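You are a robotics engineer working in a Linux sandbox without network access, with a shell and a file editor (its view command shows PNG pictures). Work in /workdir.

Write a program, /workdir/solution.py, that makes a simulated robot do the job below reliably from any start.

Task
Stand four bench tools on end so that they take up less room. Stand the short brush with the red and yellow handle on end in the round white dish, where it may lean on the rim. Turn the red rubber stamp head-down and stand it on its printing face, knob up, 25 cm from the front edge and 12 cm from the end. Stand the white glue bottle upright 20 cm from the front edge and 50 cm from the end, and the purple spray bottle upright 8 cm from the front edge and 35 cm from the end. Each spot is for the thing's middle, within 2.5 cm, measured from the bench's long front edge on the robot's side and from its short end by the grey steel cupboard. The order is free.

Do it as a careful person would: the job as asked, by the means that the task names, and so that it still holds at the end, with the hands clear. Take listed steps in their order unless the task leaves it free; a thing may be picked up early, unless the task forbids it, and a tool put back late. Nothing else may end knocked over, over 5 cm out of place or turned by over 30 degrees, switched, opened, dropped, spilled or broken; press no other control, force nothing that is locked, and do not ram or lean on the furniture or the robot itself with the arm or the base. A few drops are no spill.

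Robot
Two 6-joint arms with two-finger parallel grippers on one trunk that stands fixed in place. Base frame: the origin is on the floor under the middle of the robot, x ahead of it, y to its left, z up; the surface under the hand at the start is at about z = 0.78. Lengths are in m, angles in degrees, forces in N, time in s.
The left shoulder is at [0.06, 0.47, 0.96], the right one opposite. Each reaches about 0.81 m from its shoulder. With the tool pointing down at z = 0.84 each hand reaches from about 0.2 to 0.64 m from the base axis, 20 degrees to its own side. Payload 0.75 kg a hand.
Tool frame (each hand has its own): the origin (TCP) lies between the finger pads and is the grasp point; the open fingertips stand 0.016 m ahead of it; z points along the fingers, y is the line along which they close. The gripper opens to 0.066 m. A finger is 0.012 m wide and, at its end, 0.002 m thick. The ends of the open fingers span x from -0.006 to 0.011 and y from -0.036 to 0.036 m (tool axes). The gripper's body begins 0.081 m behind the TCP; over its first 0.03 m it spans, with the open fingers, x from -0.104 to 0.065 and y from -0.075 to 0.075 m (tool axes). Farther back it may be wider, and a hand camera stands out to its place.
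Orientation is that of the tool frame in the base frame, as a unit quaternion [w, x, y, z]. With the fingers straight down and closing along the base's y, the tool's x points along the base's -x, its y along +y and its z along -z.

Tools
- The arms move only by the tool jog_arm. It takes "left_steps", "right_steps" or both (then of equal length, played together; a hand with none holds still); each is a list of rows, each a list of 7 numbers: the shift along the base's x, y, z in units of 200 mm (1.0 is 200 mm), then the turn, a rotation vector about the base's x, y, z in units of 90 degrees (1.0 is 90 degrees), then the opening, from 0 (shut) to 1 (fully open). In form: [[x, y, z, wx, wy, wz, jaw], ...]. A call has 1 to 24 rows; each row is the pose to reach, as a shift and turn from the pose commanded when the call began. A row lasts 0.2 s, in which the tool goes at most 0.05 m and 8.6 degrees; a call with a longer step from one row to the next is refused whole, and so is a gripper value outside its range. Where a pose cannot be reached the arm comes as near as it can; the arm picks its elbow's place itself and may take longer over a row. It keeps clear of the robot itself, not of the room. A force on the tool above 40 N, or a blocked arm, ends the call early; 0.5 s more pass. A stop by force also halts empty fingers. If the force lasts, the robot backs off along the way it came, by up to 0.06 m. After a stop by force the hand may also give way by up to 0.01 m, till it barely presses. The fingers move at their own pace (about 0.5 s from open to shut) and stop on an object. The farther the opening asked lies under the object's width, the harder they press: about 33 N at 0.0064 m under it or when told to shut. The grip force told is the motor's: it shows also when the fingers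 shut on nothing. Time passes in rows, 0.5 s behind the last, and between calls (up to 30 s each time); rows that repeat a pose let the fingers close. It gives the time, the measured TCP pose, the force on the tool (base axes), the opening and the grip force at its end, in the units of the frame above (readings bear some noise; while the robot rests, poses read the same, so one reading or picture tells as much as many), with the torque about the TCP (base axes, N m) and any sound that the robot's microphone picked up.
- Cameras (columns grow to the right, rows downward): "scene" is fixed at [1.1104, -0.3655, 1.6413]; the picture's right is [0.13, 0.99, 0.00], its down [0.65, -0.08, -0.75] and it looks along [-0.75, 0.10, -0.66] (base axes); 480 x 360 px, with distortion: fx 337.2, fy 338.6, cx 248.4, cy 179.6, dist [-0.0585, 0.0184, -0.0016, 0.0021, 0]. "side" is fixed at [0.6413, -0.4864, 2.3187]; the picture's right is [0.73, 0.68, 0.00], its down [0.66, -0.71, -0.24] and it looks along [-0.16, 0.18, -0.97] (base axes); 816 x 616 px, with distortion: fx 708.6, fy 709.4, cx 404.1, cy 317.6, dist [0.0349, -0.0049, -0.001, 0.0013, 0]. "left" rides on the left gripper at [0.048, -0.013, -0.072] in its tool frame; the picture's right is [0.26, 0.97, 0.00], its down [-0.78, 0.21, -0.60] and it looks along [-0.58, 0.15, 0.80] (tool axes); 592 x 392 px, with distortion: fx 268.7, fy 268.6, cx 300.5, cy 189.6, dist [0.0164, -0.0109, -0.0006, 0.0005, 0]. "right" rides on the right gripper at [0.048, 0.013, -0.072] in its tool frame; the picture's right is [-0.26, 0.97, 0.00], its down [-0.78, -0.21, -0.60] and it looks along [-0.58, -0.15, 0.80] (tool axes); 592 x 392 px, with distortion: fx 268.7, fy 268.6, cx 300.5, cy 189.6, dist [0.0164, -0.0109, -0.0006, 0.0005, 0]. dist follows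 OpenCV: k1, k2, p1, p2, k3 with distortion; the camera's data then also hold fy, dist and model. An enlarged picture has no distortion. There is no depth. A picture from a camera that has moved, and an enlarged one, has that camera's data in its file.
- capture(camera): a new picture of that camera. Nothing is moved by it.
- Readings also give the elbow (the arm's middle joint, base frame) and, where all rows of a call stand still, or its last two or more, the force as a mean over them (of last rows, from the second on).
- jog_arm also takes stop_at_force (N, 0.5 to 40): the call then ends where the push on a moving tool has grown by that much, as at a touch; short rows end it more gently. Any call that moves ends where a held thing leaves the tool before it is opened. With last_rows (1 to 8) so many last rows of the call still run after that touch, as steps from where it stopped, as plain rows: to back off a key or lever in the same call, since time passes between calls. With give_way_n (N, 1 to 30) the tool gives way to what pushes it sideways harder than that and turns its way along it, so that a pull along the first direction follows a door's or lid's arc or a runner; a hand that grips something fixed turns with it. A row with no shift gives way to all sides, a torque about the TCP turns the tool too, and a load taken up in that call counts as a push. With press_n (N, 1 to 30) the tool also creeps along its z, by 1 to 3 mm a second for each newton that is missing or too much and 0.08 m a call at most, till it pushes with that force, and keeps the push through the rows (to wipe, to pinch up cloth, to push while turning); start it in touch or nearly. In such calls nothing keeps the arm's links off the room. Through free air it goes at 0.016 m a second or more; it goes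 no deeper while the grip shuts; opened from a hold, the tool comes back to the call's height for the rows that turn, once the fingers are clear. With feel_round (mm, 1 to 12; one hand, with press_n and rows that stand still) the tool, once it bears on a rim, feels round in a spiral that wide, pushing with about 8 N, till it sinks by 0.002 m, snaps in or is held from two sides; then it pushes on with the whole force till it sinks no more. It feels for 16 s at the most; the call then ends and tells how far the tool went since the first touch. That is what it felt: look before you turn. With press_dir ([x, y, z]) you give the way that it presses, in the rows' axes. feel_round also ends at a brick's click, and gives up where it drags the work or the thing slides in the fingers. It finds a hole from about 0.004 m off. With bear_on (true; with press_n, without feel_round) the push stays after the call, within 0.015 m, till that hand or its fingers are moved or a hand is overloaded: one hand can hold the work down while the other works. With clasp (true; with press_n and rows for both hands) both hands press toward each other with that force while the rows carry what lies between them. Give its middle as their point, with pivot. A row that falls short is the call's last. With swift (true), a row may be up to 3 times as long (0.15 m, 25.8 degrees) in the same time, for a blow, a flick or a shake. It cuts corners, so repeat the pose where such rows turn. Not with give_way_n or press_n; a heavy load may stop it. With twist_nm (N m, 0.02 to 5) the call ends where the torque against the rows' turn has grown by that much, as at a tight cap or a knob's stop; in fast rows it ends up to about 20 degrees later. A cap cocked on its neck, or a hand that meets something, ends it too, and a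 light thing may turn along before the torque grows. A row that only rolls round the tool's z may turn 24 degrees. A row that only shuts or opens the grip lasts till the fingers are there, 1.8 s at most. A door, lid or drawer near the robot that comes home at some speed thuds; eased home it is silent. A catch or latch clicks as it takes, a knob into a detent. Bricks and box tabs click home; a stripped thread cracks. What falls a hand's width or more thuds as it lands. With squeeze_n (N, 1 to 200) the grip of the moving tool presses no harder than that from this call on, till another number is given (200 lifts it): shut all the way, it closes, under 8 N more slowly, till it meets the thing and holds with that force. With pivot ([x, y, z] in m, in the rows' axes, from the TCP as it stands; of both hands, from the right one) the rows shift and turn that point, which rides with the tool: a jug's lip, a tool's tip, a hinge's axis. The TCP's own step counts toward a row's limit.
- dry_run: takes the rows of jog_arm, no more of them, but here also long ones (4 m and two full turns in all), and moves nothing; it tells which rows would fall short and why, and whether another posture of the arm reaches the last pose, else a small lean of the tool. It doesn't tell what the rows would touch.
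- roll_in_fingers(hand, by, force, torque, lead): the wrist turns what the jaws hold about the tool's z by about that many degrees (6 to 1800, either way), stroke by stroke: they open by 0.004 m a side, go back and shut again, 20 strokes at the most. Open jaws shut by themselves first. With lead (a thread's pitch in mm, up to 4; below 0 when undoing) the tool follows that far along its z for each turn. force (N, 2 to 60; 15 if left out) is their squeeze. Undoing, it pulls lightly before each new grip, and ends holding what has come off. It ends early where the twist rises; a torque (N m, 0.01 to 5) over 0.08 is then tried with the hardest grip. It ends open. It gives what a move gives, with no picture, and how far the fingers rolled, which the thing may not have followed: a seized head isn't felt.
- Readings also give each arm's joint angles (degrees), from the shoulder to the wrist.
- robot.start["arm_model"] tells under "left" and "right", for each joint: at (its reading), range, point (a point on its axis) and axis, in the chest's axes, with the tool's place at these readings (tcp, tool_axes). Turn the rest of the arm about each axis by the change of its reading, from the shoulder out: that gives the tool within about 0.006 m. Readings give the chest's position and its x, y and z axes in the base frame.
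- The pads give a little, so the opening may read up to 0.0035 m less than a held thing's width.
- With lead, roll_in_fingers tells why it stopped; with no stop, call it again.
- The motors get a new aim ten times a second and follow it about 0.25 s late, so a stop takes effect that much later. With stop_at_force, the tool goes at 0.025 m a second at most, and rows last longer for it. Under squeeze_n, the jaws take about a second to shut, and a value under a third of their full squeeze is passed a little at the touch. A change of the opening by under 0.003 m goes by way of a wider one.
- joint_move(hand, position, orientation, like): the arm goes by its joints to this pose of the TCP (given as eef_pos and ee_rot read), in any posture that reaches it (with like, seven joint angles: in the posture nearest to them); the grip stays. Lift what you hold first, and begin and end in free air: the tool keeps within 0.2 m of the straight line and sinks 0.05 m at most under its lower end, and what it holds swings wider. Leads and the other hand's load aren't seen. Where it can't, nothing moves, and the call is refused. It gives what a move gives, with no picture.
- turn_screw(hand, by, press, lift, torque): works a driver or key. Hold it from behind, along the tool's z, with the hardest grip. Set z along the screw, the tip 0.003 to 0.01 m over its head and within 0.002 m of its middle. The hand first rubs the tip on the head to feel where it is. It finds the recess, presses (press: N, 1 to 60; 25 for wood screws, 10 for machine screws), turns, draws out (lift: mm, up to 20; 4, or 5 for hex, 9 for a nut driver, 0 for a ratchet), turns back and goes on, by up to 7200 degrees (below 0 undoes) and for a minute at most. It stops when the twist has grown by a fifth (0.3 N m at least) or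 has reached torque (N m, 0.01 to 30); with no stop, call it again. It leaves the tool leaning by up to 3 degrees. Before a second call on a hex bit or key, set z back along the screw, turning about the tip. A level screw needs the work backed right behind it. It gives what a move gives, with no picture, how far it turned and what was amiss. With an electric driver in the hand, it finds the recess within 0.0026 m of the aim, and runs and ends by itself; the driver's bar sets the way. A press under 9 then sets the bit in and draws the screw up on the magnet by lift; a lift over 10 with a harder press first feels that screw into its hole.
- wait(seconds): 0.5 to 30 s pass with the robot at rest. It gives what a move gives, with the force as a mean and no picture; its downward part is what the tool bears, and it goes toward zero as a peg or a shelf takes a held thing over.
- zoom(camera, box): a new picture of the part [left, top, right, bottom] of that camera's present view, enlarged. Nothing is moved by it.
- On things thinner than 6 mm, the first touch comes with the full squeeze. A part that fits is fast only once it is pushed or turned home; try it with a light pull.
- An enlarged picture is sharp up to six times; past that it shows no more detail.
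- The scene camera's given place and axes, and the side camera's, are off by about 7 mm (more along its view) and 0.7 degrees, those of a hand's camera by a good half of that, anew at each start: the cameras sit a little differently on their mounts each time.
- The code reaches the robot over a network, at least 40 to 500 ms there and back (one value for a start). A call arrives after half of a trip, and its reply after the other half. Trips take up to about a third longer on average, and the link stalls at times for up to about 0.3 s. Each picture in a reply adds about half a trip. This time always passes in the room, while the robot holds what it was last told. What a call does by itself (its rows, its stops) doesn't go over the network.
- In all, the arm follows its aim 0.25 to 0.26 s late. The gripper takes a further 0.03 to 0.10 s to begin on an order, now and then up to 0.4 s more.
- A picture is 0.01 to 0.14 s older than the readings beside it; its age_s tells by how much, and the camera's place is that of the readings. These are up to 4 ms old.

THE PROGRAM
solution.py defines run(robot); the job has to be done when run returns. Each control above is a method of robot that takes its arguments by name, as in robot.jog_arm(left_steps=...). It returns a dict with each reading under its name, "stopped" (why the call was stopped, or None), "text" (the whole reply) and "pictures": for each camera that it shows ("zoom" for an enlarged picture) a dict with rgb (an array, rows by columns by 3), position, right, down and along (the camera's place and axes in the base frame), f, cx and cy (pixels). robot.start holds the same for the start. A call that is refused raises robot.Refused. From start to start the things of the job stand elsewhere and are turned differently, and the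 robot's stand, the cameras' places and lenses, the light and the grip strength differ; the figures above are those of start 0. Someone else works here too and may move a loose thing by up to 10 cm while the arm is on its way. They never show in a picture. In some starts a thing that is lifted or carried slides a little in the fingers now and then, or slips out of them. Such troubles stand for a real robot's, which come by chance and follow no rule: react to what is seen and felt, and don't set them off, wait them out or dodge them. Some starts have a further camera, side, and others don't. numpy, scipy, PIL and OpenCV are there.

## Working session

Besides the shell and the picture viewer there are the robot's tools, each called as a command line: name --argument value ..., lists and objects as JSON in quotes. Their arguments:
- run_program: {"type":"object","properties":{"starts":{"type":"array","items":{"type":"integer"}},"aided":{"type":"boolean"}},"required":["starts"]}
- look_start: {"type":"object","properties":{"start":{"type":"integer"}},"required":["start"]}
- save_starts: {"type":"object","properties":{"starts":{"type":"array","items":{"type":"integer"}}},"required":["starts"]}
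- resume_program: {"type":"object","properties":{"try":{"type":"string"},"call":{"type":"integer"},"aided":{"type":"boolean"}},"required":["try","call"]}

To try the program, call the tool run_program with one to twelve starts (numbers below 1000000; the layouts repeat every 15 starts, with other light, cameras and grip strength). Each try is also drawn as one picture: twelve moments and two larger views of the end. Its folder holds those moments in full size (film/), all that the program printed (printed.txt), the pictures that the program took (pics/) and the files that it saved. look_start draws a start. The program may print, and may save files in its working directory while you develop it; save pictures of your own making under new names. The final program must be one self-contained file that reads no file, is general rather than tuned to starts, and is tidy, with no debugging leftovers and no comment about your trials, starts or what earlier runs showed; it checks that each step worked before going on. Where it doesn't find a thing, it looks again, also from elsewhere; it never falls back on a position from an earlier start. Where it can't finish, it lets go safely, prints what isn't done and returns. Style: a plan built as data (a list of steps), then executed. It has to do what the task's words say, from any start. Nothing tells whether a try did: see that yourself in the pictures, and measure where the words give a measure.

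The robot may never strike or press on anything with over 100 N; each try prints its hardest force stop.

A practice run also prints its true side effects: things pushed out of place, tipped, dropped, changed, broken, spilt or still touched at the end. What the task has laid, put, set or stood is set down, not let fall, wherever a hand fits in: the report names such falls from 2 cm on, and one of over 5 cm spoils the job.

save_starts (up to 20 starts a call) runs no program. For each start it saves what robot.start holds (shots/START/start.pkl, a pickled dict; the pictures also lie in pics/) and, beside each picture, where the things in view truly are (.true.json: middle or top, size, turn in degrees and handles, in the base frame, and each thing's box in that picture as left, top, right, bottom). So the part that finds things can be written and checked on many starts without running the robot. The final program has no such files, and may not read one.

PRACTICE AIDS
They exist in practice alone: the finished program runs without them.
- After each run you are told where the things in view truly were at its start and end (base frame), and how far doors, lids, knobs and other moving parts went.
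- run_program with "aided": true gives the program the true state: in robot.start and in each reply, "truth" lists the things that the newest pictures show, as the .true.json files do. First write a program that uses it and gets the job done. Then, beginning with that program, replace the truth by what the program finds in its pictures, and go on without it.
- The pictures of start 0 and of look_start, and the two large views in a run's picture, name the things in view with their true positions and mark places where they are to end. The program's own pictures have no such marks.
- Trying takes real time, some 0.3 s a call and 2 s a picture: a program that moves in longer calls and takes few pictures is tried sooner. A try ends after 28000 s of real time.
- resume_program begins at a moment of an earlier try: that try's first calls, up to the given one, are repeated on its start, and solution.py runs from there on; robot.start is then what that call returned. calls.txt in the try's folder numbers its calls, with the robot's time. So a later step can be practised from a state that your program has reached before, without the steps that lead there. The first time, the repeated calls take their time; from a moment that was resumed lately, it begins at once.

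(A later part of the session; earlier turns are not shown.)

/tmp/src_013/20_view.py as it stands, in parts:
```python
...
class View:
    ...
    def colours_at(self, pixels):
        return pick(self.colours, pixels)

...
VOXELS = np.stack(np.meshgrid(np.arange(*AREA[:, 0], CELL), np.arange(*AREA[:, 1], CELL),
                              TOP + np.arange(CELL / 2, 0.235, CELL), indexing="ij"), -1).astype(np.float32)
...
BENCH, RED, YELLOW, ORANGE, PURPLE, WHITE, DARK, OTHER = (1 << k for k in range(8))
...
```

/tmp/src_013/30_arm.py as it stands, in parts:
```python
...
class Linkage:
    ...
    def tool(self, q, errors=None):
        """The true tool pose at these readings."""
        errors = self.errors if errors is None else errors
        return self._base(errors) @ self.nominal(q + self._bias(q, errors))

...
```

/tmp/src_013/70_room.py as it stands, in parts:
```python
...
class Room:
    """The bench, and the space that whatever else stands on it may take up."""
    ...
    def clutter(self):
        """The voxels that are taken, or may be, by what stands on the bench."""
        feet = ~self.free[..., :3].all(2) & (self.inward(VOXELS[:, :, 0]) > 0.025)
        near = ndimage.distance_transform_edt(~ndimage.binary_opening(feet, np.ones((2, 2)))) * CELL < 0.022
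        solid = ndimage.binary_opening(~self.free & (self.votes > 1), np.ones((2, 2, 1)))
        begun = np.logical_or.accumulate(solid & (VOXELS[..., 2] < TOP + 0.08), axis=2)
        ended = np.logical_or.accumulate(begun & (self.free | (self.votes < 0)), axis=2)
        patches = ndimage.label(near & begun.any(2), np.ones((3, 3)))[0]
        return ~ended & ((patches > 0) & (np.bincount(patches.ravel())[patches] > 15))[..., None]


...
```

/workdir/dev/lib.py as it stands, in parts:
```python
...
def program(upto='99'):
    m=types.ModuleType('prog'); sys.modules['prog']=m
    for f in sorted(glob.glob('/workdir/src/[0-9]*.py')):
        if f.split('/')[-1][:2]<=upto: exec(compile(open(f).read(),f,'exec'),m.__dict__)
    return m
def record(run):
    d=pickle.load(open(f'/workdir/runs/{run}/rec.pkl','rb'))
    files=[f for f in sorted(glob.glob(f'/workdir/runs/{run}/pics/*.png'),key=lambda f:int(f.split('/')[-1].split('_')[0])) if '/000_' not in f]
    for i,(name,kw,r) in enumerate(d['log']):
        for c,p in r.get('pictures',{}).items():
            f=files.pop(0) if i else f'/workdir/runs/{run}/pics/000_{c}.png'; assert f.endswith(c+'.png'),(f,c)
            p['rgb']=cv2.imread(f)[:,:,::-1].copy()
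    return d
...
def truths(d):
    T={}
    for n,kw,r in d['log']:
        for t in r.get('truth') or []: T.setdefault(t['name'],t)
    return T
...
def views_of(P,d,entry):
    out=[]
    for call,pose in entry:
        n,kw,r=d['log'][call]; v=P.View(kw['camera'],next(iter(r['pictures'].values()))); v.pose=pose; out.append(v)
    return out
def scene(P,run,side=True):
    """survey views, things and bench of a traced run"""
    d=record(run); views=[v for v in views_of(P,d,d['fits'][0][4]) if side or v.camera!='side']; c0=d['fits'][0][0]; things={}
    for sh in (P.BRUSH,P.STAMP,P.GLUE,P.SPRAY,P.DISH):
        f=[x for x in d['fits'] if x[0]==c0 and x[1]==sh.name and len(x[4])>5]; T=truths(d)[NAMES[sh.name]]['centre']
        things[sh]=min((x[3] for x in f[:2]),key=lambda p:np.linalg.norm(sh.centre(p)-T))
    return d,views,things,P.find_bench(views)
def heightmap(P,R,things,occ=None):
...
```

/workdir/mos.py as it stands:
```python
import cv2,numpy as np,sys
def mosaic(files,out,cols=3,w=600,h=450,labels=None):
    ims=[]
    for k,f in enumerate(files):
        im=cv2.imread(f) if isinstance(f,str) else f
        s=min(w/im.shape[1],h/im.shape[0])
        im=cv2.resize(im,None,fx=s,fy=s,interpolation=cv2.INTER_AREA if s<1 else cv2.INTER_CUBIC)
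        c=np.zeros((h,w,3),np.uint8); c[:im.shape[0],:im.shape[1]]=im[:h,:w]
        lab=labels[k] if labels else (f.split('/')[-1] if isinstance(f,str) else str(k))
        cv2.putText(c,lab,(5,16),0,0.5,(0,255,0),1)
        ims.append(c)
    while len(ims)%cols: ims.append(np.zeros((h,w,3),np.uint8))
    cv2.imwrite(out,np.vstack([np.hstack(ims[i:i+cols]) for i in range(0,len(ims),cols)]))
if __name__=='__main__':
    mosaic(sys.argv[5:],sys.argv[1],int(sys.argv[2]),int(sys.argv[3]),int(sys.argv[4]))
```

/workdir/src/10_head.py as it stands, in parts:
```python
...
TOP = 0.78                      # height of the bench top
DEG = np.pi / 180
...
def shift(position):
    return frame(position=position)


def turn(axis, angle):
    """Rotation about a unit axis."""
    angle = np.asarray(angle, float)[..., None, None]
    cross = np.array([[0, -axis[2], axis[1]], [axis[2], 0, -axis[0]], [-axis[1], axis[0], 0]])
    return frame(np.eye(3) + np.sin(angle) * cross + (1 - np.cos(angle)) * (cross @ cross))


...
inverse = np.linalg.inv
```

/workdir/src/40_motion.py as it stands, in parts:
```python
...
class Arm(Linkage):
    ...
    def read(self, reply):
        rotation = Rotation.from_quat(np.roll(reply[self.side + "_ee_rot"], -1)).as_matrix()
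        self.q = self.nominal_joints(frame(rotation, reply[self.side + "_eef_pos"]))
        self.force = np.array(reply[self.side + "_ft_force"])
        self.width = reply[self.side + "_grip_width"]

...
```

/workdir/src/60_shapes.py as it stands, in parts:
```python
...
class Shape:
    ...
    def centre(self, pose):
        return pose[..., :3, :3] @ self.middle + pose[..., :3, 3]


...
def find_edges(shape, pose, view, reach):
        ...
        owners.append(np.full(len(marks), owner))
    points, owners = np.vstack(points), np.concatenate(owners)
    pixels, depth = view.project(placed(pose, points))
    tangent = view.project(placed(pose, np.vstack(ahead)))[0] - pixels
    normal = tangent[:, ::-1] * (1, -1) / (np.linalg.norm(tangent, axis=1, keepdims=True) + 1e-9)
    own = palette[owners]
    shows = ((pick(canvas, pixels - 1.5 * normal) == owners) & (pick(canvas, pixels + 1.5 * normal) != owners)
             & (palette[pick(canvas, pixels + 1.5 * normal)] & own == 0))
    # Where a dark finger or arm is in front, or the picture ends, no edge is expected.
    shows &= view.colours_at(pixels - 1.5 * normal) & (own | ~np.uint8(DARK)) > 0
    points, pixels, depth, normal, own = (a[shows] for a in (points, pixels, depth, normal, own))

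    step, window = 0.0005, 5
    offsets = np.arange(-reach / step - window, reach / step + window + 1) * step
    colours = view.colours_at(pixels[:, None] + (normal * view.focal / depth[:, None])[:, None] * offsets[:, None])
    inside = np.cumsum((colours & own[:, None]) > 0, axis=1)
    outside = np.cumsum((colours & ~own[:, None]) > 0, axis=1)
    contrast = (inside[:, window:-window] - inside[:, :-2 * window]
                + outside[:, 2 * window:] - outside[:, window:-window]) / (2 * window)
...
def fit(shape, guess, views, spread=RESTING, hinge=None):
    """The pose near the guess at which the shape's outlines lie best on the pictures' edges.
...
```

View /workdir/v/a.png

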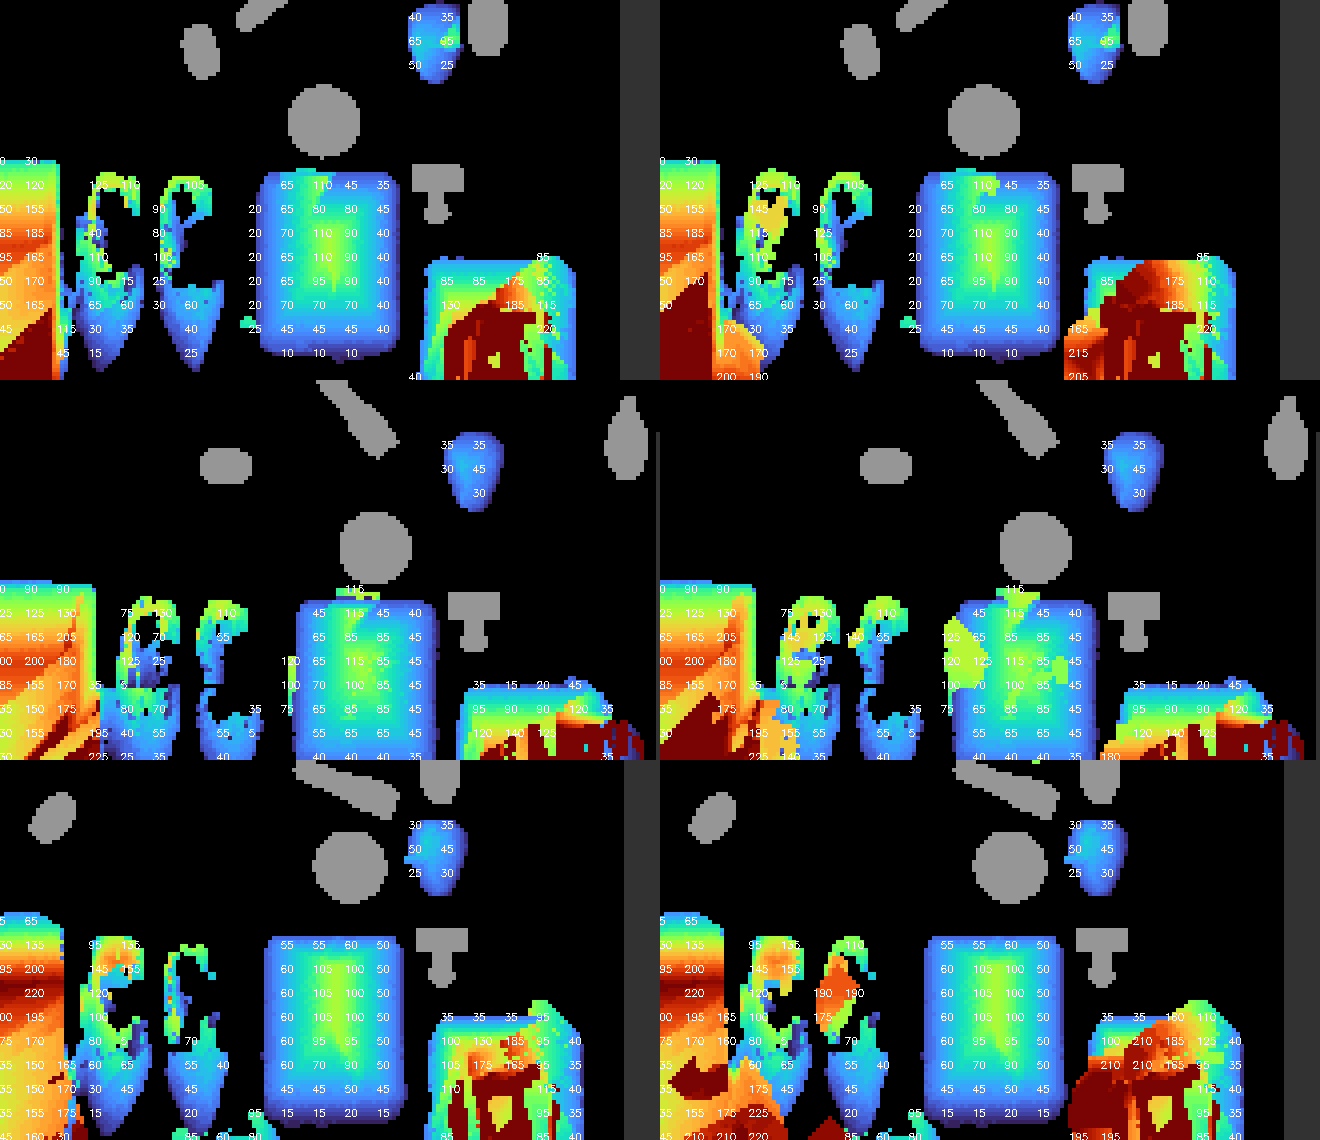

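```bash
cd /workdir; cat > /tmp/r5.py <<'E'
from dev.lib import *
from scipy import ndimage
P=program('70'); ims=[]
for run,side in (('014_start6',True),('014_start6',False),('014_start5',True)):
    d,views,things,B=scene(P,run,side); R=P.Room(B,views,things); occ=R.clutter()
    print(run,[ (t['name'],t['centre'],t['size']) for t in truths(d).values() if 'blow' in t['name']], B[:3,3])
    y=[t['centre'][1] for t in truths(d).values() if 'blow' in t['name']][0]
    j=int(round((y+0.6)/0.005))
    for j in (j,): print('y',P.VOXELS[0,j,0,1],'x from',P.VOXELS[94,0,0,0]); [print('%3d'%(k*5),''.join('#' if occ[i,j,k] else ' ' if R.free[i,j,k] else '-' if R.votes[i,j,k]<0 else str(min(R.votes[i,j,k],9)) for i in range(94,140))) for k in range(45,-1,-3)]
E
python3 /tmp/r5.py
```

```text
Traceback (most recent call last):
  File "/tmp/r5.py", line 6, in <module>
    print(run,[ (t['name'],t['centre'],t['size']) for t in truths(d).values() if 'blow' in t['name']], B[:3,3])
                                       ~^^^^^^^^
KeyError: 'size'
```

```bash
cd /workdir; sed -i "s/,t\['size'\])/,t.get('top'))/" /tmp/r5.py; python3 /tmp/r5.py
```

```text
014_start6 [('blower switch', [0.689, 0.21, 0.836], None), ('blower head', [0.778, 0.25, 0.945], None), ('hot-air blower', [0.745, 0.25, 0.872], None), ('blower fan', [0.831, 0.25, 0.945], None)] [0.265 0.396 0.78 ]
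y 0.21 x from 0.57
225                    22222100000#############0#0
210                       22111110#############0#0
195                      -1-011111#############0#0
180                      -32222211#############0#0
165                           2222#############1#0
150                               #############2#2
135                              0#############3#2
120                            ################2#2
105                          ##################1#0
 90                         ################### #2
 75                       ########################
 60                     ##########################
 45                   ############################
 30                   ############################
 15                  #############################
  0                  #############################
014_start6 [('blower switch', [0.689, 0.21, 0.836], None), ('blower head', [0.778, 0.25, 0.945], None), ('hot-air blower', [0.745, 0.25, 0.872], None), ('blower fan', [0.831, 0.25, 0.945], None)] [0.265 0.396 0.78 ]
y 0.21 x from 0.57
225 2222222211111111111111110000000############0#0
210 0022222221111111111111111111100############0#0
195 2000222222211111111111111111111############0#0
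180 2222222222222111111111111111111############0#0
165   22            1 -       11111############1#0
150                               0############2#2
135                              -#############3#2
120                            ################2#2
105                          ##################1#0
 90                         ################### #2
 75                       ########################
 60                     ##########################
 45                   ############################
 30                 ##############################
 15                ###############################
  0                ###############################
014_start5 [('blower head', [0.728, 0.2, 0.945], None), ('blower switch', [0.639, 0.16, 0.836], None), ('blower fan', [0.781, 0.2, 0.945], None), ('hot-air blower', [0.695, 0.2, 0.872], None)] [0.195 0.349 0.78 ]
y 0.2 x from 0.57
225               022222########111###############
210                    #########011###############
195         0004#4###4##########111###############
180      2444444#4###4##########111###############
165    266665444#4##############111###############
150     57766655#4##############111###############
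135     37337543#1###############-1###############
120             ##################################
105            ###################################
 90          #####################################
 75         ######################################
 60       ########################################
 45      #########################################
 30     ##########################################
 15     ##########################################
  0     ##########################################
```

```bash
cd /workdir; sed -i "s/if 'blow' in t\['name'\]\]\[0\]/if 'head' in t['name']][0]/; s/,('014_start5',True)//" /tmp/r5.py; python3 /tmp/r5.py
```

```text
014_start6 [('blower switch', [0.689, 0.21, 0.836], None), ('blower head', [0.778, 0.25, 0.945], None), ('hot-air blower', [0.745, 0.25, 0.872], None), ('blower fan', [0.831, 0.25, 0.945], None)] [0.265 0.396 0.78 ]
y 0.25 x from 0.57
225                       --110000############00##
210                       11110000############00##
195                      --1100000############00##
180                   011111100000############00##
165                  0222222000000############00##
150                  2002222111110############00##
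135                  3322221--1111############00##
120                           ################11##
105                          #################22##
 90                        ###################-3##
 75                       ########################
 60                     ##########################
 45                   ############################
 30                   ############################
 15                  #############################
  0                  #############################
014_start6 [('blower switch', [0.689, 0.21, 0.836], None), ('blower head', [0.778, 0.25, 0.945], None), ('hot-air blower', [0.745, 0.25, 0.872], None), ('blower fan', [0.831, 0.25, 0.945], None)] [0.265 0.396 0.78 ]
y 0.25 x from 0.57
225 111100000000000000000000000000############00##
210 111111111000000000000000000000############00##
195   -221111111110000000000000000############00##
180    022200111111111100000000000############00##
165    022222222201111111111000000############00##
150     02222222222221--1111111110############00##
135     02222222222222211111--1111############00##
120                           ################11##
105                          #################22##
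 90                        ###################-3##
 75                       ########################
 60                     ##########################
 45                   ############################
 30                 ##############################
 15                ###############################
  0                ###############################
```

```bash
cd /workdir; python3 - <<'E'
import re
f='src/70_room.py'; s=open(f).read()
s=s.replace('''        return ~ended & ((patches > 0) & (np.bincount(patches.ravel())[patches] > 15))[..., None]
''','''        grounded = ~ended & ((patches > 0) & (np.bincount(patches.ravel())[patches] > 15))[..., None]
        # What is tall may jut out sideways, wherever nothing was seen through.
        unseen = ndimage.binary_opening(~self.free & (self.votes >= 0), np.ones((3, 3, 3)))
        return grounded | ndimage.binary_dilation(grounded & unseen & (VOXELS[..., 2] > TOP + 0.13), iterations=12,
                                                  structure=np.ones((3, 3, 1)), mask=unseen)
''')
open(f,'w').write(s)
E
cat > /tmp/r5.py <<'E'
from dev.lib import *
from mos import mosaic
from scipy import ndimage
P=program('70'); ims=[]
for run in ('014_start1','014_start6','014_start2'):
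  for side in (True,False):
    d,views,things,B=scene(P,run,side); R=P.Room(B,views,things); occ=R.clutter()
    ims.append(heightmap(P,R,things,occ))
mosaic(ims,'v/a.png',2,660,380,['']*6)
E
python3 /tmp/r5.py
```

```text
(no output)
```

View /workdir/v/a.png

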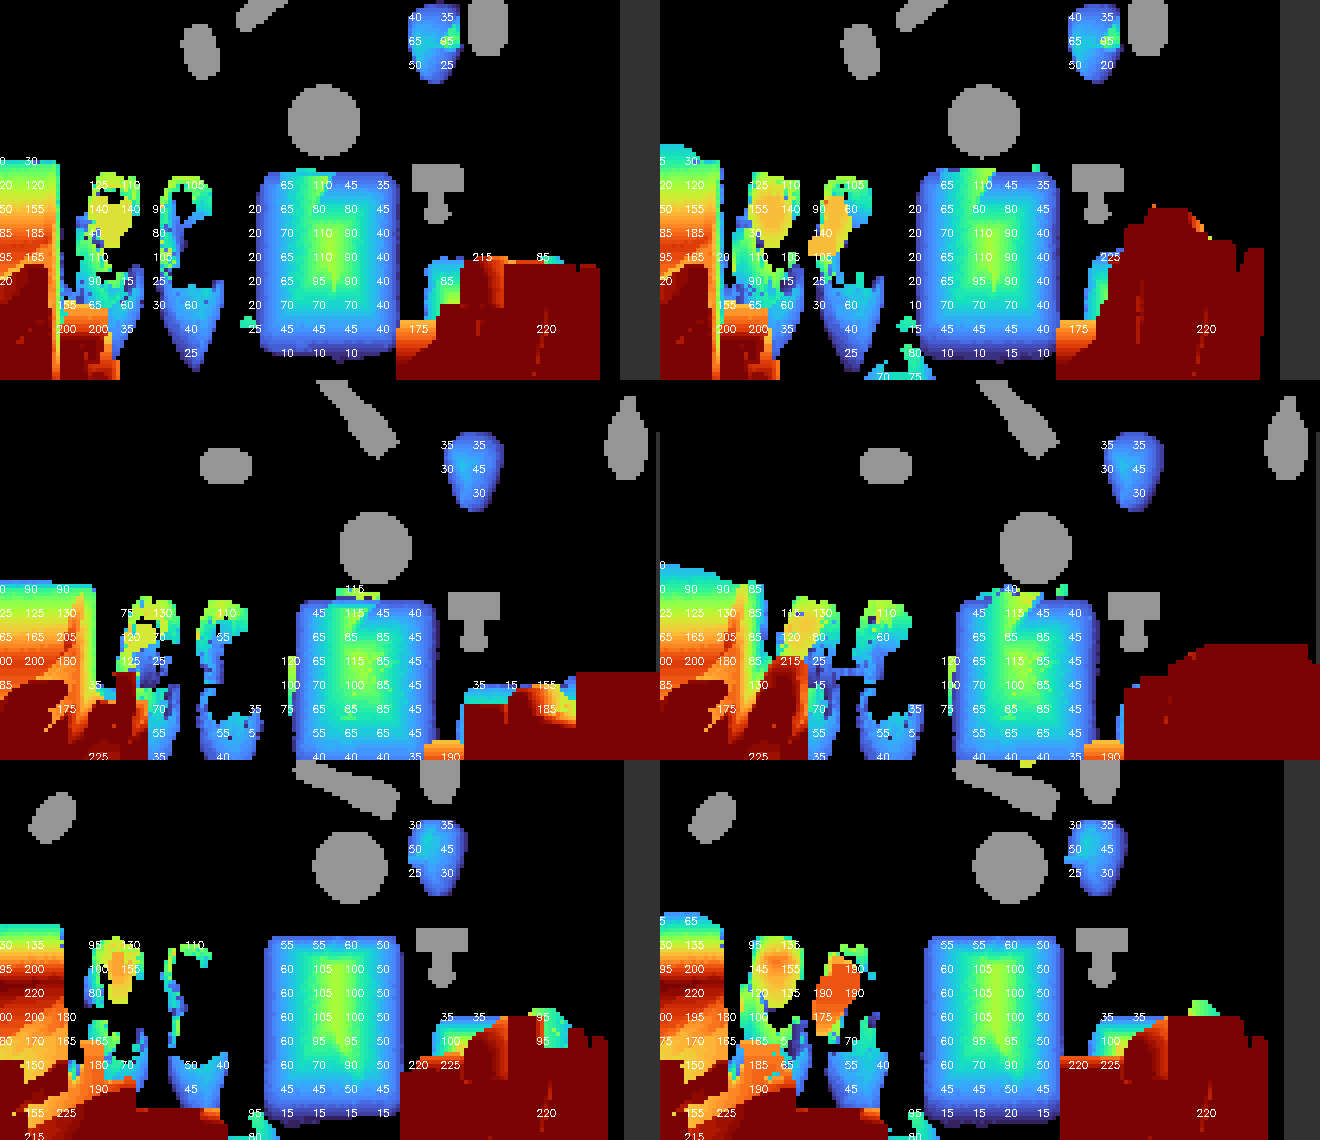

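```bash
cd /workdir; python3 - <<'E'
f='src/70_room.py'; s=open(f).read()
s=s.replace('''        # What is tall may jut out sideways, wherever nothing was seen through.
        unseen = ndimage.binary_opening(~self.free & (self.votes >= 0), np.ones((3, 3, 3)))
        return grounded | ndimage.binary_dilation(grounded & unseen & (VOXELS[..., 2] > TOP + 0.13), iterations=12,
                                                  structure=np.ones((3, 3, 1)), mask=unseen)
''','''        # What is tall may jut out over its foot, wherever nothing was seen through.
        unseen = ndimage.binary_opening(~self.free & (self.votes >= 0), np.ones((3, 3, 3)))
        unseen &= ndimage.binary_dilation(grounded.any(2))[..., None] & (VOXELS[..., 2] > TOP + 0.13)
        return grounded | ndimage.binary_dilation(grounded & unseen, np.ones((3, 3, 1)), iterations=14, mask=unseen)
''')
open(f,'w').write(s)
E
python3 /tmp/r5.py; export OMP_NUM_THREADS=1 OPENBLAS_NUM_THREADS=1; (python3 /tmp/p1.py 0 > /tmp/p1_0.txt 2>&1 & python3 /tmp/p1.py 1 > /tmp/p1_1.txt 2>&1; wait); cat /tmp/p1_0.txt /tmp/p1_1.txt | cut -c1-150
```

```text
0 brush r F c0.8 z99 tilt 75 [56, 30, 101, 15, 37, 128] [70, 48, 77, -80, 77, 124] [83, 93, 63] 0+1s
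0 stamp l stage [0.46 0.12] c8.1 z60 tilt 100 [38, 55, 51, -6, 65, -139] [42, 48, 65, -8, 71, -55] [28, 35, 20] 2+1s
2 brush r F c0.9 z99 tilt 75 [61, 34, 94, 3, 36, -10] [40, 40, 93, 108, 50, 44] [70, 82, 78, 63] 0+2s
2 stamp l stage [0.49 0.15] c9.2 z60 tilt 100 [37, 54, 53, -6, 64, -139] [37, 49, 62, -6, 75, -39] [60, 20] 1+1s
19 brush r F c6.4 z85 tilt 85 [72, 53, 55, -5, 72, -72] [69, 48, 88, -102, 72, 138] [89, 93, 63] 0+1s
19 stamp l stage [0.46 0.12] c8.5 z60 tilt 100 [38, 55, 51, -6, 65, -139] [42, 48, 65, -8, 71, -54] [35, 28, 20] 2+1s
21 brush r F c0.9 z99 tilt 75 [66, 36, 90, -10, 40, 34] [62, 50, 72, -101, 46, -57] [35, 46, 93, 63] 0+1s
21 stamp l stage [0.49 0.21] c9.3 z59 tilt 110 [33, 55, 53, -13, 54, -141] [36, 42, 77, -22, 63, -73] [26, 35, 20] 2+1s
23 brush l F c6.2 z99 tilt 75 [65, 27, 107, -6, 30, 17] [66, 41, 91, -120, 42, -40] [35, 39, 93, 63] 0+1s
23 stamp l stage [0.46 0.12] c8.5 z60 tilt 100 [37, 55, 51, -6, 65, -139] [42, 48, 65, -8, 71, -54] [28, 35, 20] 2+1s
25 brush l F c4.6 z87 tilt 75 [51, 41, 80, 15, 64, 62] [63, 49, 77, -103, 48, 127] [95, 32, 93, 63] 0+1s
25 stamp l stage [0.49 0.15] c10.9 z59 tilt 110 [36, 60, 42, -13, 61, -137] [40, 53, 56, -17, 80, -54] [24, 35, 20] 1+0s
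27 brush r F c2.3 z87 tilt 75 [48, 47, 68, 12, 73, 50] [64, 51, 73, -91, 60, 121] [84, 78, 63] 0+1s
27 stamp l stage [0.49 0.15] c12.6 z59 tilt 110 [36, 58, 46, -13, 59, 42] [40, 53, 56, -17, 80, 125] [120, 73, 35, 20] 1+0s
29 brush r F c3.8 z97 tilt 85 [57, 27, 106, 2, 41, 157] [69, 48, 87, -101, 72, 136] [50, 21, 113, 63] 0+1s
29 stamp l stage [0.46 0.15] c8.9 z59 tilt 110 [39, 50, 64, -16, 51, -131] [42, 48, 66, -17, 76, -51] [24, 35, 20] 1+1s
1 brush r stage [0.28 0.  ] c7.2 z43 tilt 75 [59, 31, 100, 19, 44, -83] [62, 41, 80, 14, 48, -54] [36, 54] 6+1s
1 brush r F c0.9 z99 tilt 75 [57, 35, 91, 16, 44, -62] [69, 52, 69, -79, 77, -59] [82, 93, 63] 0+1s
1 stamp l stage [0.46 0.12] c8.4 z60 tilt 100 [38, 55, 51, -6, 65, -139] [42, 48, 65, -8, 71, -54] [28, 35, 20] 2+1s
18 brush r stage [ 0.28 -0.03] c5.3 z95 tilt 95 [62, 49, 62, 2, 63, 149] [64, 41, 79, 4, 55, 130] [38, 55] 8+1s
18 brush r F c1.6 z99 tilt 75 [70, 51, 59, -10, 79, 140] [59, 34, 107, -136, 43, -26] [102, 78, 63] 0+2s
18 stamp l stage [0.49 0.18] c9.2 z60 tilt 100 [37, 55, 50, -6, 65, -139] [34, 45, 70, -7, 71, -41] [28, 35, 20] 1+1s
20 brush l F c3.1 z100 tilt 65 [60, 28, 108, 35, 27, 110] [70, 50, 65, -68, 75, 112] [70, 59, 113, 63] 0+1s
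20 stamp l stage [0.46 0.15] c9.0 z60 tilt 100 [38, 53, 55, -6, 63, -139] [39, 44, 72, -6, 70, -38] [28, 35, 20] 2+1s
22 brush r F c1.0 z99 tilt 75 [58, 29, 102, 17, 38, 119] [69, 50, 72, -80, 77, 121] [82, 93, 63] 0+1s
22 stamp l stage [0.46 0.12] c8.3 z60 tilt 100 [37, 55, 51, -6, 65, -139] [42, 48, 65, -8, 71, -54] [36, 50, 20] 1+1s
24 brush r stage [ 0.28 -0.06] c7.8 z37 tilt 105 [66, 49, 64, -1, 80, -3] [63, 50, 62, -2, 81, -7] [37, 54] 8+1s
24 brush r F c1.3 z99 tilt 75 [59, 24, 112, 6, 28, -16] [63, 39, 96, -126, 41, -35] [49, 33, 93, 63] 0+1s
24 stamp l stage [0.46 0.18] c8.2 z60 tilt 100 [33, 48, 64, -6, 58, -143] [37, 40, 79, -9, 64, -58] [35, 28, 20] 2+1s
26 brush l F c2.2 z111 tilt 85 [51, 30, 99, 6, 48, 99] [64, 45, 88, -104, 68, 135] [70, 24, 113, 63] 0+1s
26 stamp l stage [0.49 0.24] c12.2 z59 tilt 110 [32, 51, 61, -13, 50, -140] [33, 42, 78, -19, 67, -58] [24, 35, 20] 1+1s
28 brush r F c0.9 z99 tilt 75 [60, 42, 77, 6, 45, -22] [64, 47, 79, -92, 61, -55] [50, 26, 113, 63] 0+1s
28 stamp l stage [0.46 0.21] c9.9 z59 tilt 110 [37, 57, 49, -14, 58, 43] [38, 38, 85, -22, 60, 110] [35, 34, 35, 20] 1+1s
```

```bash
cd /workdir; grep -h "lower" runs/014_start[2346]/trace.txt | cut -c1-170; sed -n 1,200p runs/014_start2/trace.txt | grep -n -A14 "PLAN glue" | cut -c1-200 | head -40
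```

```text
#59   lower True 97.6/5 94.6/5 94.6/10 94.6/15 94.9/0 tip 5.4
#79   lower True 96.1/4 94.8/7 94.8/11 94.7/-5 tip 5.2
#107   lower True 14.1/5 9.3/4 7.3/5 4.9/4 4.1/6 4.1/7 3.8/7 4.1/-1 tip 113.7
#142   lower True 47.8/-11 48.3/-4 47.7/-2 tip 152.7
#181   lower True 59.3/0 58.5/3 58.5/6 58.5/8 58.6/-9 tip 162.5
#208   lower True 6.8/3 3.7/3 2.7/4 98.3/4 97.9/5 97.6/9 97.5/13 97.8/-1 tip 1.7
#231   lower True 12.3/3 10.2/4 8.6/4 3.9/4 1.6/5 99.0/4 96.4/6 96.1/10 96.3/-0 tip 1.9
#257   lower True 6.4/5 3.5/5 1.2/6 98.3/5 98.1/7 98.1/11 97.9/15 98.1/-2 tip 1.9
#280   lower True 44.7/5 41.6/6 38.5/5 35.9/6 35.8/8 35.6/12 35.8/-3 tip 52.9
#59   lower True 0.0/5 96.9/5 95.6/10 95.6/14 95.5/3 tip 1.0
#79   lower True 3.5/5 0.7/5 96.7/5 96.6/8 96.1/11 95.9/15 95.8/1 tip 0.8
#100   lower True 3.3/5 0.6/8 0.6/11 0.7/14 0.8/-0 tip 3.2
#130   lower True 10.2/7 7.4/6 4.4/6 1.4/6 98.4/6 96.6/7 96.5/9 96.6/11 96.5/-4 tip 103.6
#169   lower True 32.5/4 29.6/5 25.6/4 23.8/9 23.4/15 23.3/16 23.3/-2 tip 127.9
#210   lower True 67.6/0 66.1/-0 63.3/-1 62.0/0 60.1/0 59.8/5 59.9/-12 tip 162.9
#237   lower True 6.9/2 3.5/2 2.8/4 99.3/4 98.1/5 96.1/7 96.0/10 97.4/1 tip 2.3
#247   lower True 23.1/-6 23.6/-3 24.2/-2 21.7/-2 tip 26.5
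#267   lower True 2.7/3 1.3/3 99.5/5 96.0/5 95.9/8 95.9/10 96.0/-1 tip 1.4
#289   lower True 5.2/4 2.0/5 99.3/5 96.4/5 95.7/12 95.6/16 95.8/3 tip 0.7
#313   lower True 9.3/6 6.4/6 2.3/6 1.5/9 1.3/13 1.4/0 tip 1.9
#333   lower True 44.9/5 41.2/5 38.7/7 38.4/8 38.2/12 38.3/-2 tip 54.3
#60   lower True 4.4/6 1.0/4 98.0/6 97.6/12 97.6/13 98.1/1 tip 1.0
#89   lower True 86.5/6 83.2/8 80.2/7 78.1/6 74.5/8 74.3/8 74.2/10 74.1/12 74.1/-2 tip 88.9
#124   lower True 33.0/4 30.1/3 27.5/5 25.6/8 25.0/12 25.0/-4 tip 128.8
#164   lower True 63.1/-2 61.6/-0 59.1/1 59.0/5 59.2/-5 tip 162.9
#189   lower True 5.3/6 1.9/5 99.2/5 96.5/7 96.4/10 96.3/13 96.5/-2 tip 0.4
#211   lower True 6.7/4 2.2/5 0.4/5 98.2/6 97.2/7 97.0/12 97.0/2 tip 0.8
#236   lower True 6.0/4 3.0/5 1.2/5 99.1/5 96.8/7 96.8/11 96.8/-2 tip 2.0
#258   lower True 48.3/6 44.5/5 41.9/6 41.6/8 41.2/12 41.3/-1 tip 52.3
#58   lower True 1.9/5 99.0/5 96.8/7 96.8/13 96.8/-0 tip 4.2
#83   lower True 91.5/4 87.9/4 85.0/5 84.5/6 84.2/8 84.1/8 84.5/-1 tip 100.1
#120   lower True 30.4/3 25.4/3 24.5/9 24.2/14 24.1/15 24.2/2 tip 128.6
#162   lower True 64.7/2 61.2/2 57.8/2 55.2/4 54.9/12 54.8/14 54.6/2 tip 162.3
#185   lower True 99.7/4 95.6/4 95.0/5 94.9/7 94.9/10 97.4/0 tip 7.3
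#210   lower True 19.2/5 16.5/4 13.7/5 11.4/4 8.2/5 5.6/4 4.5/6 4.2/10 4.0/14 3.7/0 tip 5.8
#233   lower True 5.2/5 2.2/5 0.1/4 97.3/6 97.3/9 97.3/12 96.8/-1 tip 2.2
#256   lower True 63.0/4 59.8/6 56.0/5 53.9/5 53.3/9 53.2/10 53.1/14 53.0/-2 tip 54.1
45:#114 PLAN glue bottle right final cost 0.4 at [0,0,144] tilt 0
46-#118   travel right [21,-9,110,0,82,-121] off [-14,12,-2]
47-#119   glance match 36/44 [0,0,0] [0,0,-1]
48-#121   follow glue bottle e108 s0.97 b0.01 c[345,-360,867] tilt 0 | err [6,2,0] true tilt 0 foot 0
49-#121   look moved 4
50-#123   glance match 33/44 [0,1,0] [0,-1,0]
51-#125   follow glue bottle e103 s0.99 b0.00 c[345,-360,867] tilt 0 | err [6,2,0] true tilt 0 foot 0
52-#125   look moved 1
53-#127   grasp w29.0 off [-1,0,0]
54-#130   glance match 26/37 [0,0,0] [0,0,0]
55-#132   in hand e46 s0.54 b0.03 change [0,0,-11] [0,0,0] c[347,-361,876] tilt 1 | err [7,1,8] true tilt 1 foot 0 w28.4
56-#134   travel right [42,25,76,0,82,-80] off [1,1,-3]
57-#135   glance match 25/46 [0,0,0] [0,-1,-1]
58-#137   in hand e79 s0.95 b0.01 change [0,0,-7] [0,1,-1] c[409,-145,871] tilt 1 | err [4,2,1] true tilt 2 foot 1 w28.4
59-#142   lower True 47.8/-11 48.3/-4 47.7/-2 tip 152.7
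```

```bash
cd /workdir; grep -n "free" src/40_motion.py src/90_job.py src/85_eyes.py | grep -v "#" | cut -c1-140; python3 - <<'E'
f='src/60_shapes.py'; s=open(f).read()
s=s.replace('''    # Where a dark finger or arm is in front, or the picture ends, no edge is expected.
    shows &= view.colours_at(pixels - 1.5 * normal) & (own | ~np.uint8(DARK)) > 0
''','''    # No edge is expected where the picture ends, where a dark hand is in front, or where dark meets dark.
    shows &= view.colours_at(pixels - 1.5 * normal) & (own | ~np.uint8(DARK)) > 0
    shows &= view.colours_at(pixels + 0.004 * normal * view.focal / depth[:, None]) & own != DARK
''')
open(f,'w').write(s)
E
cat > /tmp/h1.py <<'E'
from dev.lib import *
import time
P=program('80'); SH={s.name:s for s in (P.BRUSH,P.STAMP,P.GLUE,P.SPRAY)}; DEG=P.DEG
def truth_at(d,call,name):
    for n,kw,r in d['log'][call::-1][:6]:
        for t in r.get('truth') or []:
            if t['name']==NAMES[name]: return t
def seek_all(sh,guess,tool,views):
    hold=P.inverse(guess)@tool
    seek=lambda p:P.fit(sh,p,views,P.HELD,tool)
    ss=[seek(P.shift(-sl*P.Z)@tool@P.turn(P.Y,sw*DEG)@P.inverse(hold)) for sl in (0,0.012,0.024) for sw in (0,-20,20,-45,45,-70,70)]
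    return ss
for run in sys.argv[1:]:
    d=record(run); seen=set()
    for call,name,guess,pose,ent,a in d['fits']:
        if len(a)==2 and call not in seen:
            seen.add(call); sh=SH[name]; views=views_of(P,d,ent); t=truth_at(d,call,name); t0=time.process_time()
            ss=seek_all(sh,guess,a[1],views)
            f=lambda s:'e%3d s%.2f m%.2f err%3.0f'%(s.edges,s.share,s.merit,1e3*np.linalg.norm(sh.centre(s.pose)-t['centre']))
            bm=max(ss,key=lambda s:s.merit); be=max(ss,key=lambda s:s.edges*s.merit); r=P.fit(sh,be.pose,views,P.HELD,a[1])
            print(run[-1],name[:5],'first',f(ss[0]),'| merit',f(bm),'| edges',f(be),'| refit',f(r),'%.1fs'%(time.process_time()-t0),flush=True)
E
export OMP_NUM_THREADS=1 OPENBLAS_NUM_THREADS=1; (python3 /tmp/h1.py 014_start2 014_start5 > /tmp/h_0.txt 2>&1 & python3 /tmp/h1.py 014_start3 014_start6 > /tmp/h_1.txt 2>&1; wait); cat /tmp/h_0.txt /tmp/h_1.txt
```

```text
src/40_motion.py:43:    def glide(self, path, pace=1.0, free=True):
src/40_motion.py:44:        """Takes the joints gently through a path of readings; free says that nothing is touched."""
src/40_motion.py:56:        if free:
src/40_motion.py:66:    def slide(self, pose, pace=0.4, free=True):
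src/40_motion.py:71:        self.glide(path, pace, free)
src/90_job.py:57:    """Shift a thing to a free spot, away from all things and from where they are to go."""
2 brush first e179 s0.69 m0.60 err  3 | merit e181 s0.70 m0.62 err  3 | edges e181 s0.70 m0.62 err  3 | refit e180 s0.69 m0.60 err  3 0.7s
2 brush first e206 s0.78 m0.69 err  4 | merit e203 s0.79 m0.70 err  3 | edges e203 s0.79 m0.70 err  3 | refit e201 s0.76 m0.68 err  3 0.7s
2 glue  first e 46 s0.54 m0.48 err 11 | merit e 81 s0.92 m0.91 err  6 | edges e 83 s0.91 m0.90 err  6 | refit e 84 s0.91 m0.90 err  6 0.6s
2 glue  first e 79 s0.95 m0.93 err  5 | merit e 79 s0.95 m0.93 err  5 | edges e 79 s0.95 m0.93 err  5 | refit e 76 s0.93 m0.91 err  5 0.5s
2 spray first e187 s0.65 m0.58 err  3 | merit e187 s0.65 m0.58 err  3 | edges e187 s0.65 m0.58 err  3 | refit e188 s0.65 m0.59 err  3 0.9s
2 spray first e201 s0.60 m0.55 err  6 | merit e201 s0.60 m0.55 err  6 | edges e209 s0.60 m0.55 err  5 | refit e202 s0.61 m0.56 err  5 0.9s
2 stamp first e 66 s0.68 m0.66 err  5 | merit e 66 s0.68 m0.66 err  5 | edges e 66 s0.68 m0.66 err  5 | refit e 66 s0.71 m0.69 err  5 0.6s
2 stamp first e 84 s0.82 m0.80 err  4 | merit e 84 s0.83 m0.80 err  5 | edges e 84 s0.83 m0.80 err  5 | refit e 83 s0.83 m0.80 err  5 0.6s
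2 stamp first e173 s0.87 m0.79 err  4 | merit e173 s0.87 m0.79 err  4 | edges e173 s0.87 m0.79 err  4 | refit e171 s0.87 m0.79 err  4 0.6s
2 stamp first e 93 s0.78 m0.65 err  4 | merit e 93 s0.78 m0.65 err  4 | edges e 93 s0.78 m0.65 err  4 | refit e 98 s0.80 m0.67 err  4 0.6s
5 brush first e182 s0.84 m0.76 err  8 | merit e181 s0.84 m0.76 err  8 | edges e182 s0.84 m0.76 err  8 | refit e182 s0.84 m0.76 err  8 0.6s
5 brush first e210 s0.82 m0.78 err  7 | merit e211 s0.83 m0.79 err  7 | edges e211 s0.83 m0.79 err  7 | refit e207 s0.82 m0.77 err  7 0.6s
5 glue  first e 78 s0.84 m0.84 err  7 | merit e 78 s0.84 m0.84 err  7 | edges e 78 s0.84 m0.84 err  7 | refit e 78 s0.84 m0.84 err  7 0.5s
5 glue  first e 68 s0.88 m0.88 err  7 | merit e 65 s0.90 m0.90 err  8 | edges e 71 s0.89 m0.89 err 10 | refit e 69 s0.90 m0.89 err  8 0.5s
5 spray first e192 s0.64 m0.60 err  6 | merit e192 s0.64 m0.60 err  6 | edges e192 s0.64 m0.60 err  6 | refit e203 s0.69 m0.65 err  6 0.9s
5 spray first e196 s0.63 m0.58 err  6 | merit e196 s0.63 m0.58 err  6 | edges e206 s0.61 m0.56 err  5 | refit e198 s0.64 m0.58 err  5 0.8s
5 stamp first e 96 s0.79 m0.76 err  5 | merit e 92 s0.80 m0.78 err  5 | edges e 97 s0.82 m0.77 err  5 | refit e 97 s0.82 m0.79 err  5 0.5s
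5 stamp first e140 s0.88 m0.84 err  7 | merit e141 s0.89 m0.85 err  7 | edges e142 s0.89 m0.85 err  7 | refit e143 s0.91 m0.87 err  6 0.5s
5 stamp first e186 s0.97 m0.92 err  7 | merit e184 s0.97 m0.92 err  7 | edges e194 s0.98 m0.91 err  7 | refit e192 s0.99 m0.94 err  6 0.6s
5 stamp first e103 s0.76 m0.65 err  6 | merit e101 s0.77 m0.65 err  6 | edges e103 s0.76 m0.65 err  6 | refit e101 s0.75 m0.64 err  6 0.6s
3 brush first e126 s0.65 m0.60 err  6 | merit e126 s0.66 m0.60 err  6 | edges e126 s0.66 m0.60 err  6 | refit e127 s0.66 m0.61 err  5 0.6s
3 brush first e176 s0.77 m0.71 err  6 | merit e173 s0.77 m0.72 err  6 | edges e176 s0.77 m0.71 err  6 | refit e181 s0.79 m0.74 err  6 0.6s
3 brush first e191 s0.77 m0.70 err  6 | merit e196 s0.79 m0.73 err  6 | edges e196 s0.79 m0.73 err  6 | refit e196 s0.77 m0.71 err  6 0.6s
3 brush first e236 s0.80 m0.78 err  5 | merit e235 s0.80 m0.78 err  5 | edges e236 s0.80 m0.78 err  5 | refit e236 s0.80 m0.78 err  5 0.6s
3 glue  first e 76 s0.90 m0.90 err  5 | merit e 76 s0.90 m0.90 err  5 | edges e 78 s0.89 m0.88 err  4 | refit e 76 s0.87 m0.87 err  5 0.5s
3 glue  first e 80 s0.96 m0.96 err  5 | merit e 78 s0.96 m0.96 err  7 | edges e 80 s0.96 m0.96 err  5 | refit e 79 s0.94 m0.94 err  6 0.5s
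3 spray first e203 s0.58 m0.52 err  5 | merit e208 s0.60 m0.55 err  6 | edges e208 s0.60 m0.55 err  6 | refit e196 s0.56 m0.51 err  6 0.9s
3 spray first e237 s0.64 m0.60 err  6 | merit e237 s0.64 m0.60 err  6 | edges e237 s0.64 m0.60 err  6 | refit e243 s0.66 m0.63 err  6 0.8s
3 stamp first e 58 s0.59 m0.56 err  6 | merit e 58 s0.59 m0.56 err  6 | edges e 58 s0.59 m0.56 err  6 | refit e 66 s0.65 m0.63 err  6 0.5s
3 stamp first e 64 s0.65 m0.63 err  5 | merit e 64 s0.65 m0.63 err  5 | edges e 64 s0.65 m0.63 err  5 | refit e 67 s0.67 m0.65 err  5 0.6s
3 stamp first e 56 s0.68 m0.66 err  6 | merit e 56 s0.79 m0.76 err 18 | edges e 56 s0.79 m0.76 err 18 | refit e 54 s0.77 m0.75 err 18 0.5s
3 stamp first e171 s0.95 m0.88 err  6 | merit e177 s0.97 m0.89 err  6 | edges e177 s0.97 m0.89 err  6 | refit e180 s0.98 m0.92 err  5 0.5s
3 stamp first e 90 s0.70 m0.56 err  5 | merit e 90 s0.70 m0.56 err  5 | edges e 90 s0.70 m0.56 err  5 | refit e 94 s0.72 m0.58 err  5 0.5s
6 brush first e198 s0.80 m0.74 err 10 | merit e198 s0.80 m0.74 err 10 | edges e198 s0.80 m0.74 err 10 | refit e202 s0.82 m0.76 err 10 0.8s
6 brush first e211 s0.78 m0.63 err  9 | merit e213 s0.78 m0.64 err  9 | edges e215 s0.79 m0.63 err  9 | refit e212 s0.78 m0.63 err  9 0.8s
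6 glue  first e 76 s0.81 m0.80 err  8 | merit e 82 s0.80 m0.80 err  5 | edges e 82 s0.80 m0.80 err  5 | refit e 74 s0.80 m0.79 err  6 0.6s
6 glue  first e 70 s0.92 m0.91 err  9 | merit e 73 s0.94 m0.92 err 10 | edges e 73 s0.94 m0.92 err 10 | refit e 73 s0.92 m0.91 err  9 0.6s
6 spray first e182 s0.64 m0.60 err 14 | merit e182 s0.64 m0.60 err 14 | edges e182 s0.64 m0.60 err 14 | refit e176 s0.62 m0.59 err 14 1.0s
6 spray first e194 s0.62 m0.53 err  9 | merit e194 s0.62 m0.53 err  9 | edges e194 s0.62 m0.53 err  9 | refit e181 s0.57 m0.48 err  9 1.0s
6 stamp first e102 s0.89 m0.86 err 12 | merit e102 s0.89 m0.86 err 12 | edges e102 s0.89 m0.86 err 12 | refit e103 s0.87 m0.85 err 12 0.6s
6 stamp first e131 s0.90 m0.86 err 10 | merit e133 s0.90 m0.87 err 10 | edges e133 s0.90 m0.87 err 10 | refit e134 s0.91 m0.87 err 10 0.6s
6 stamp first e168 s0.91 m0.85 err 11 | merit e168 s0.91 m0.85 err 11 | edges e168 s0.91 m0.85 err 11 | refit e165 s0.89 m0.84 err 11 0.6s
6 stamp first e115 s0.74 m0.59 err 12 | merit e115 s0.78 m0.61 err 12 | edges e115 s0.78 m0.61 err 12 | refit e116 s0.75 m0.60 err 12 0.5s
```

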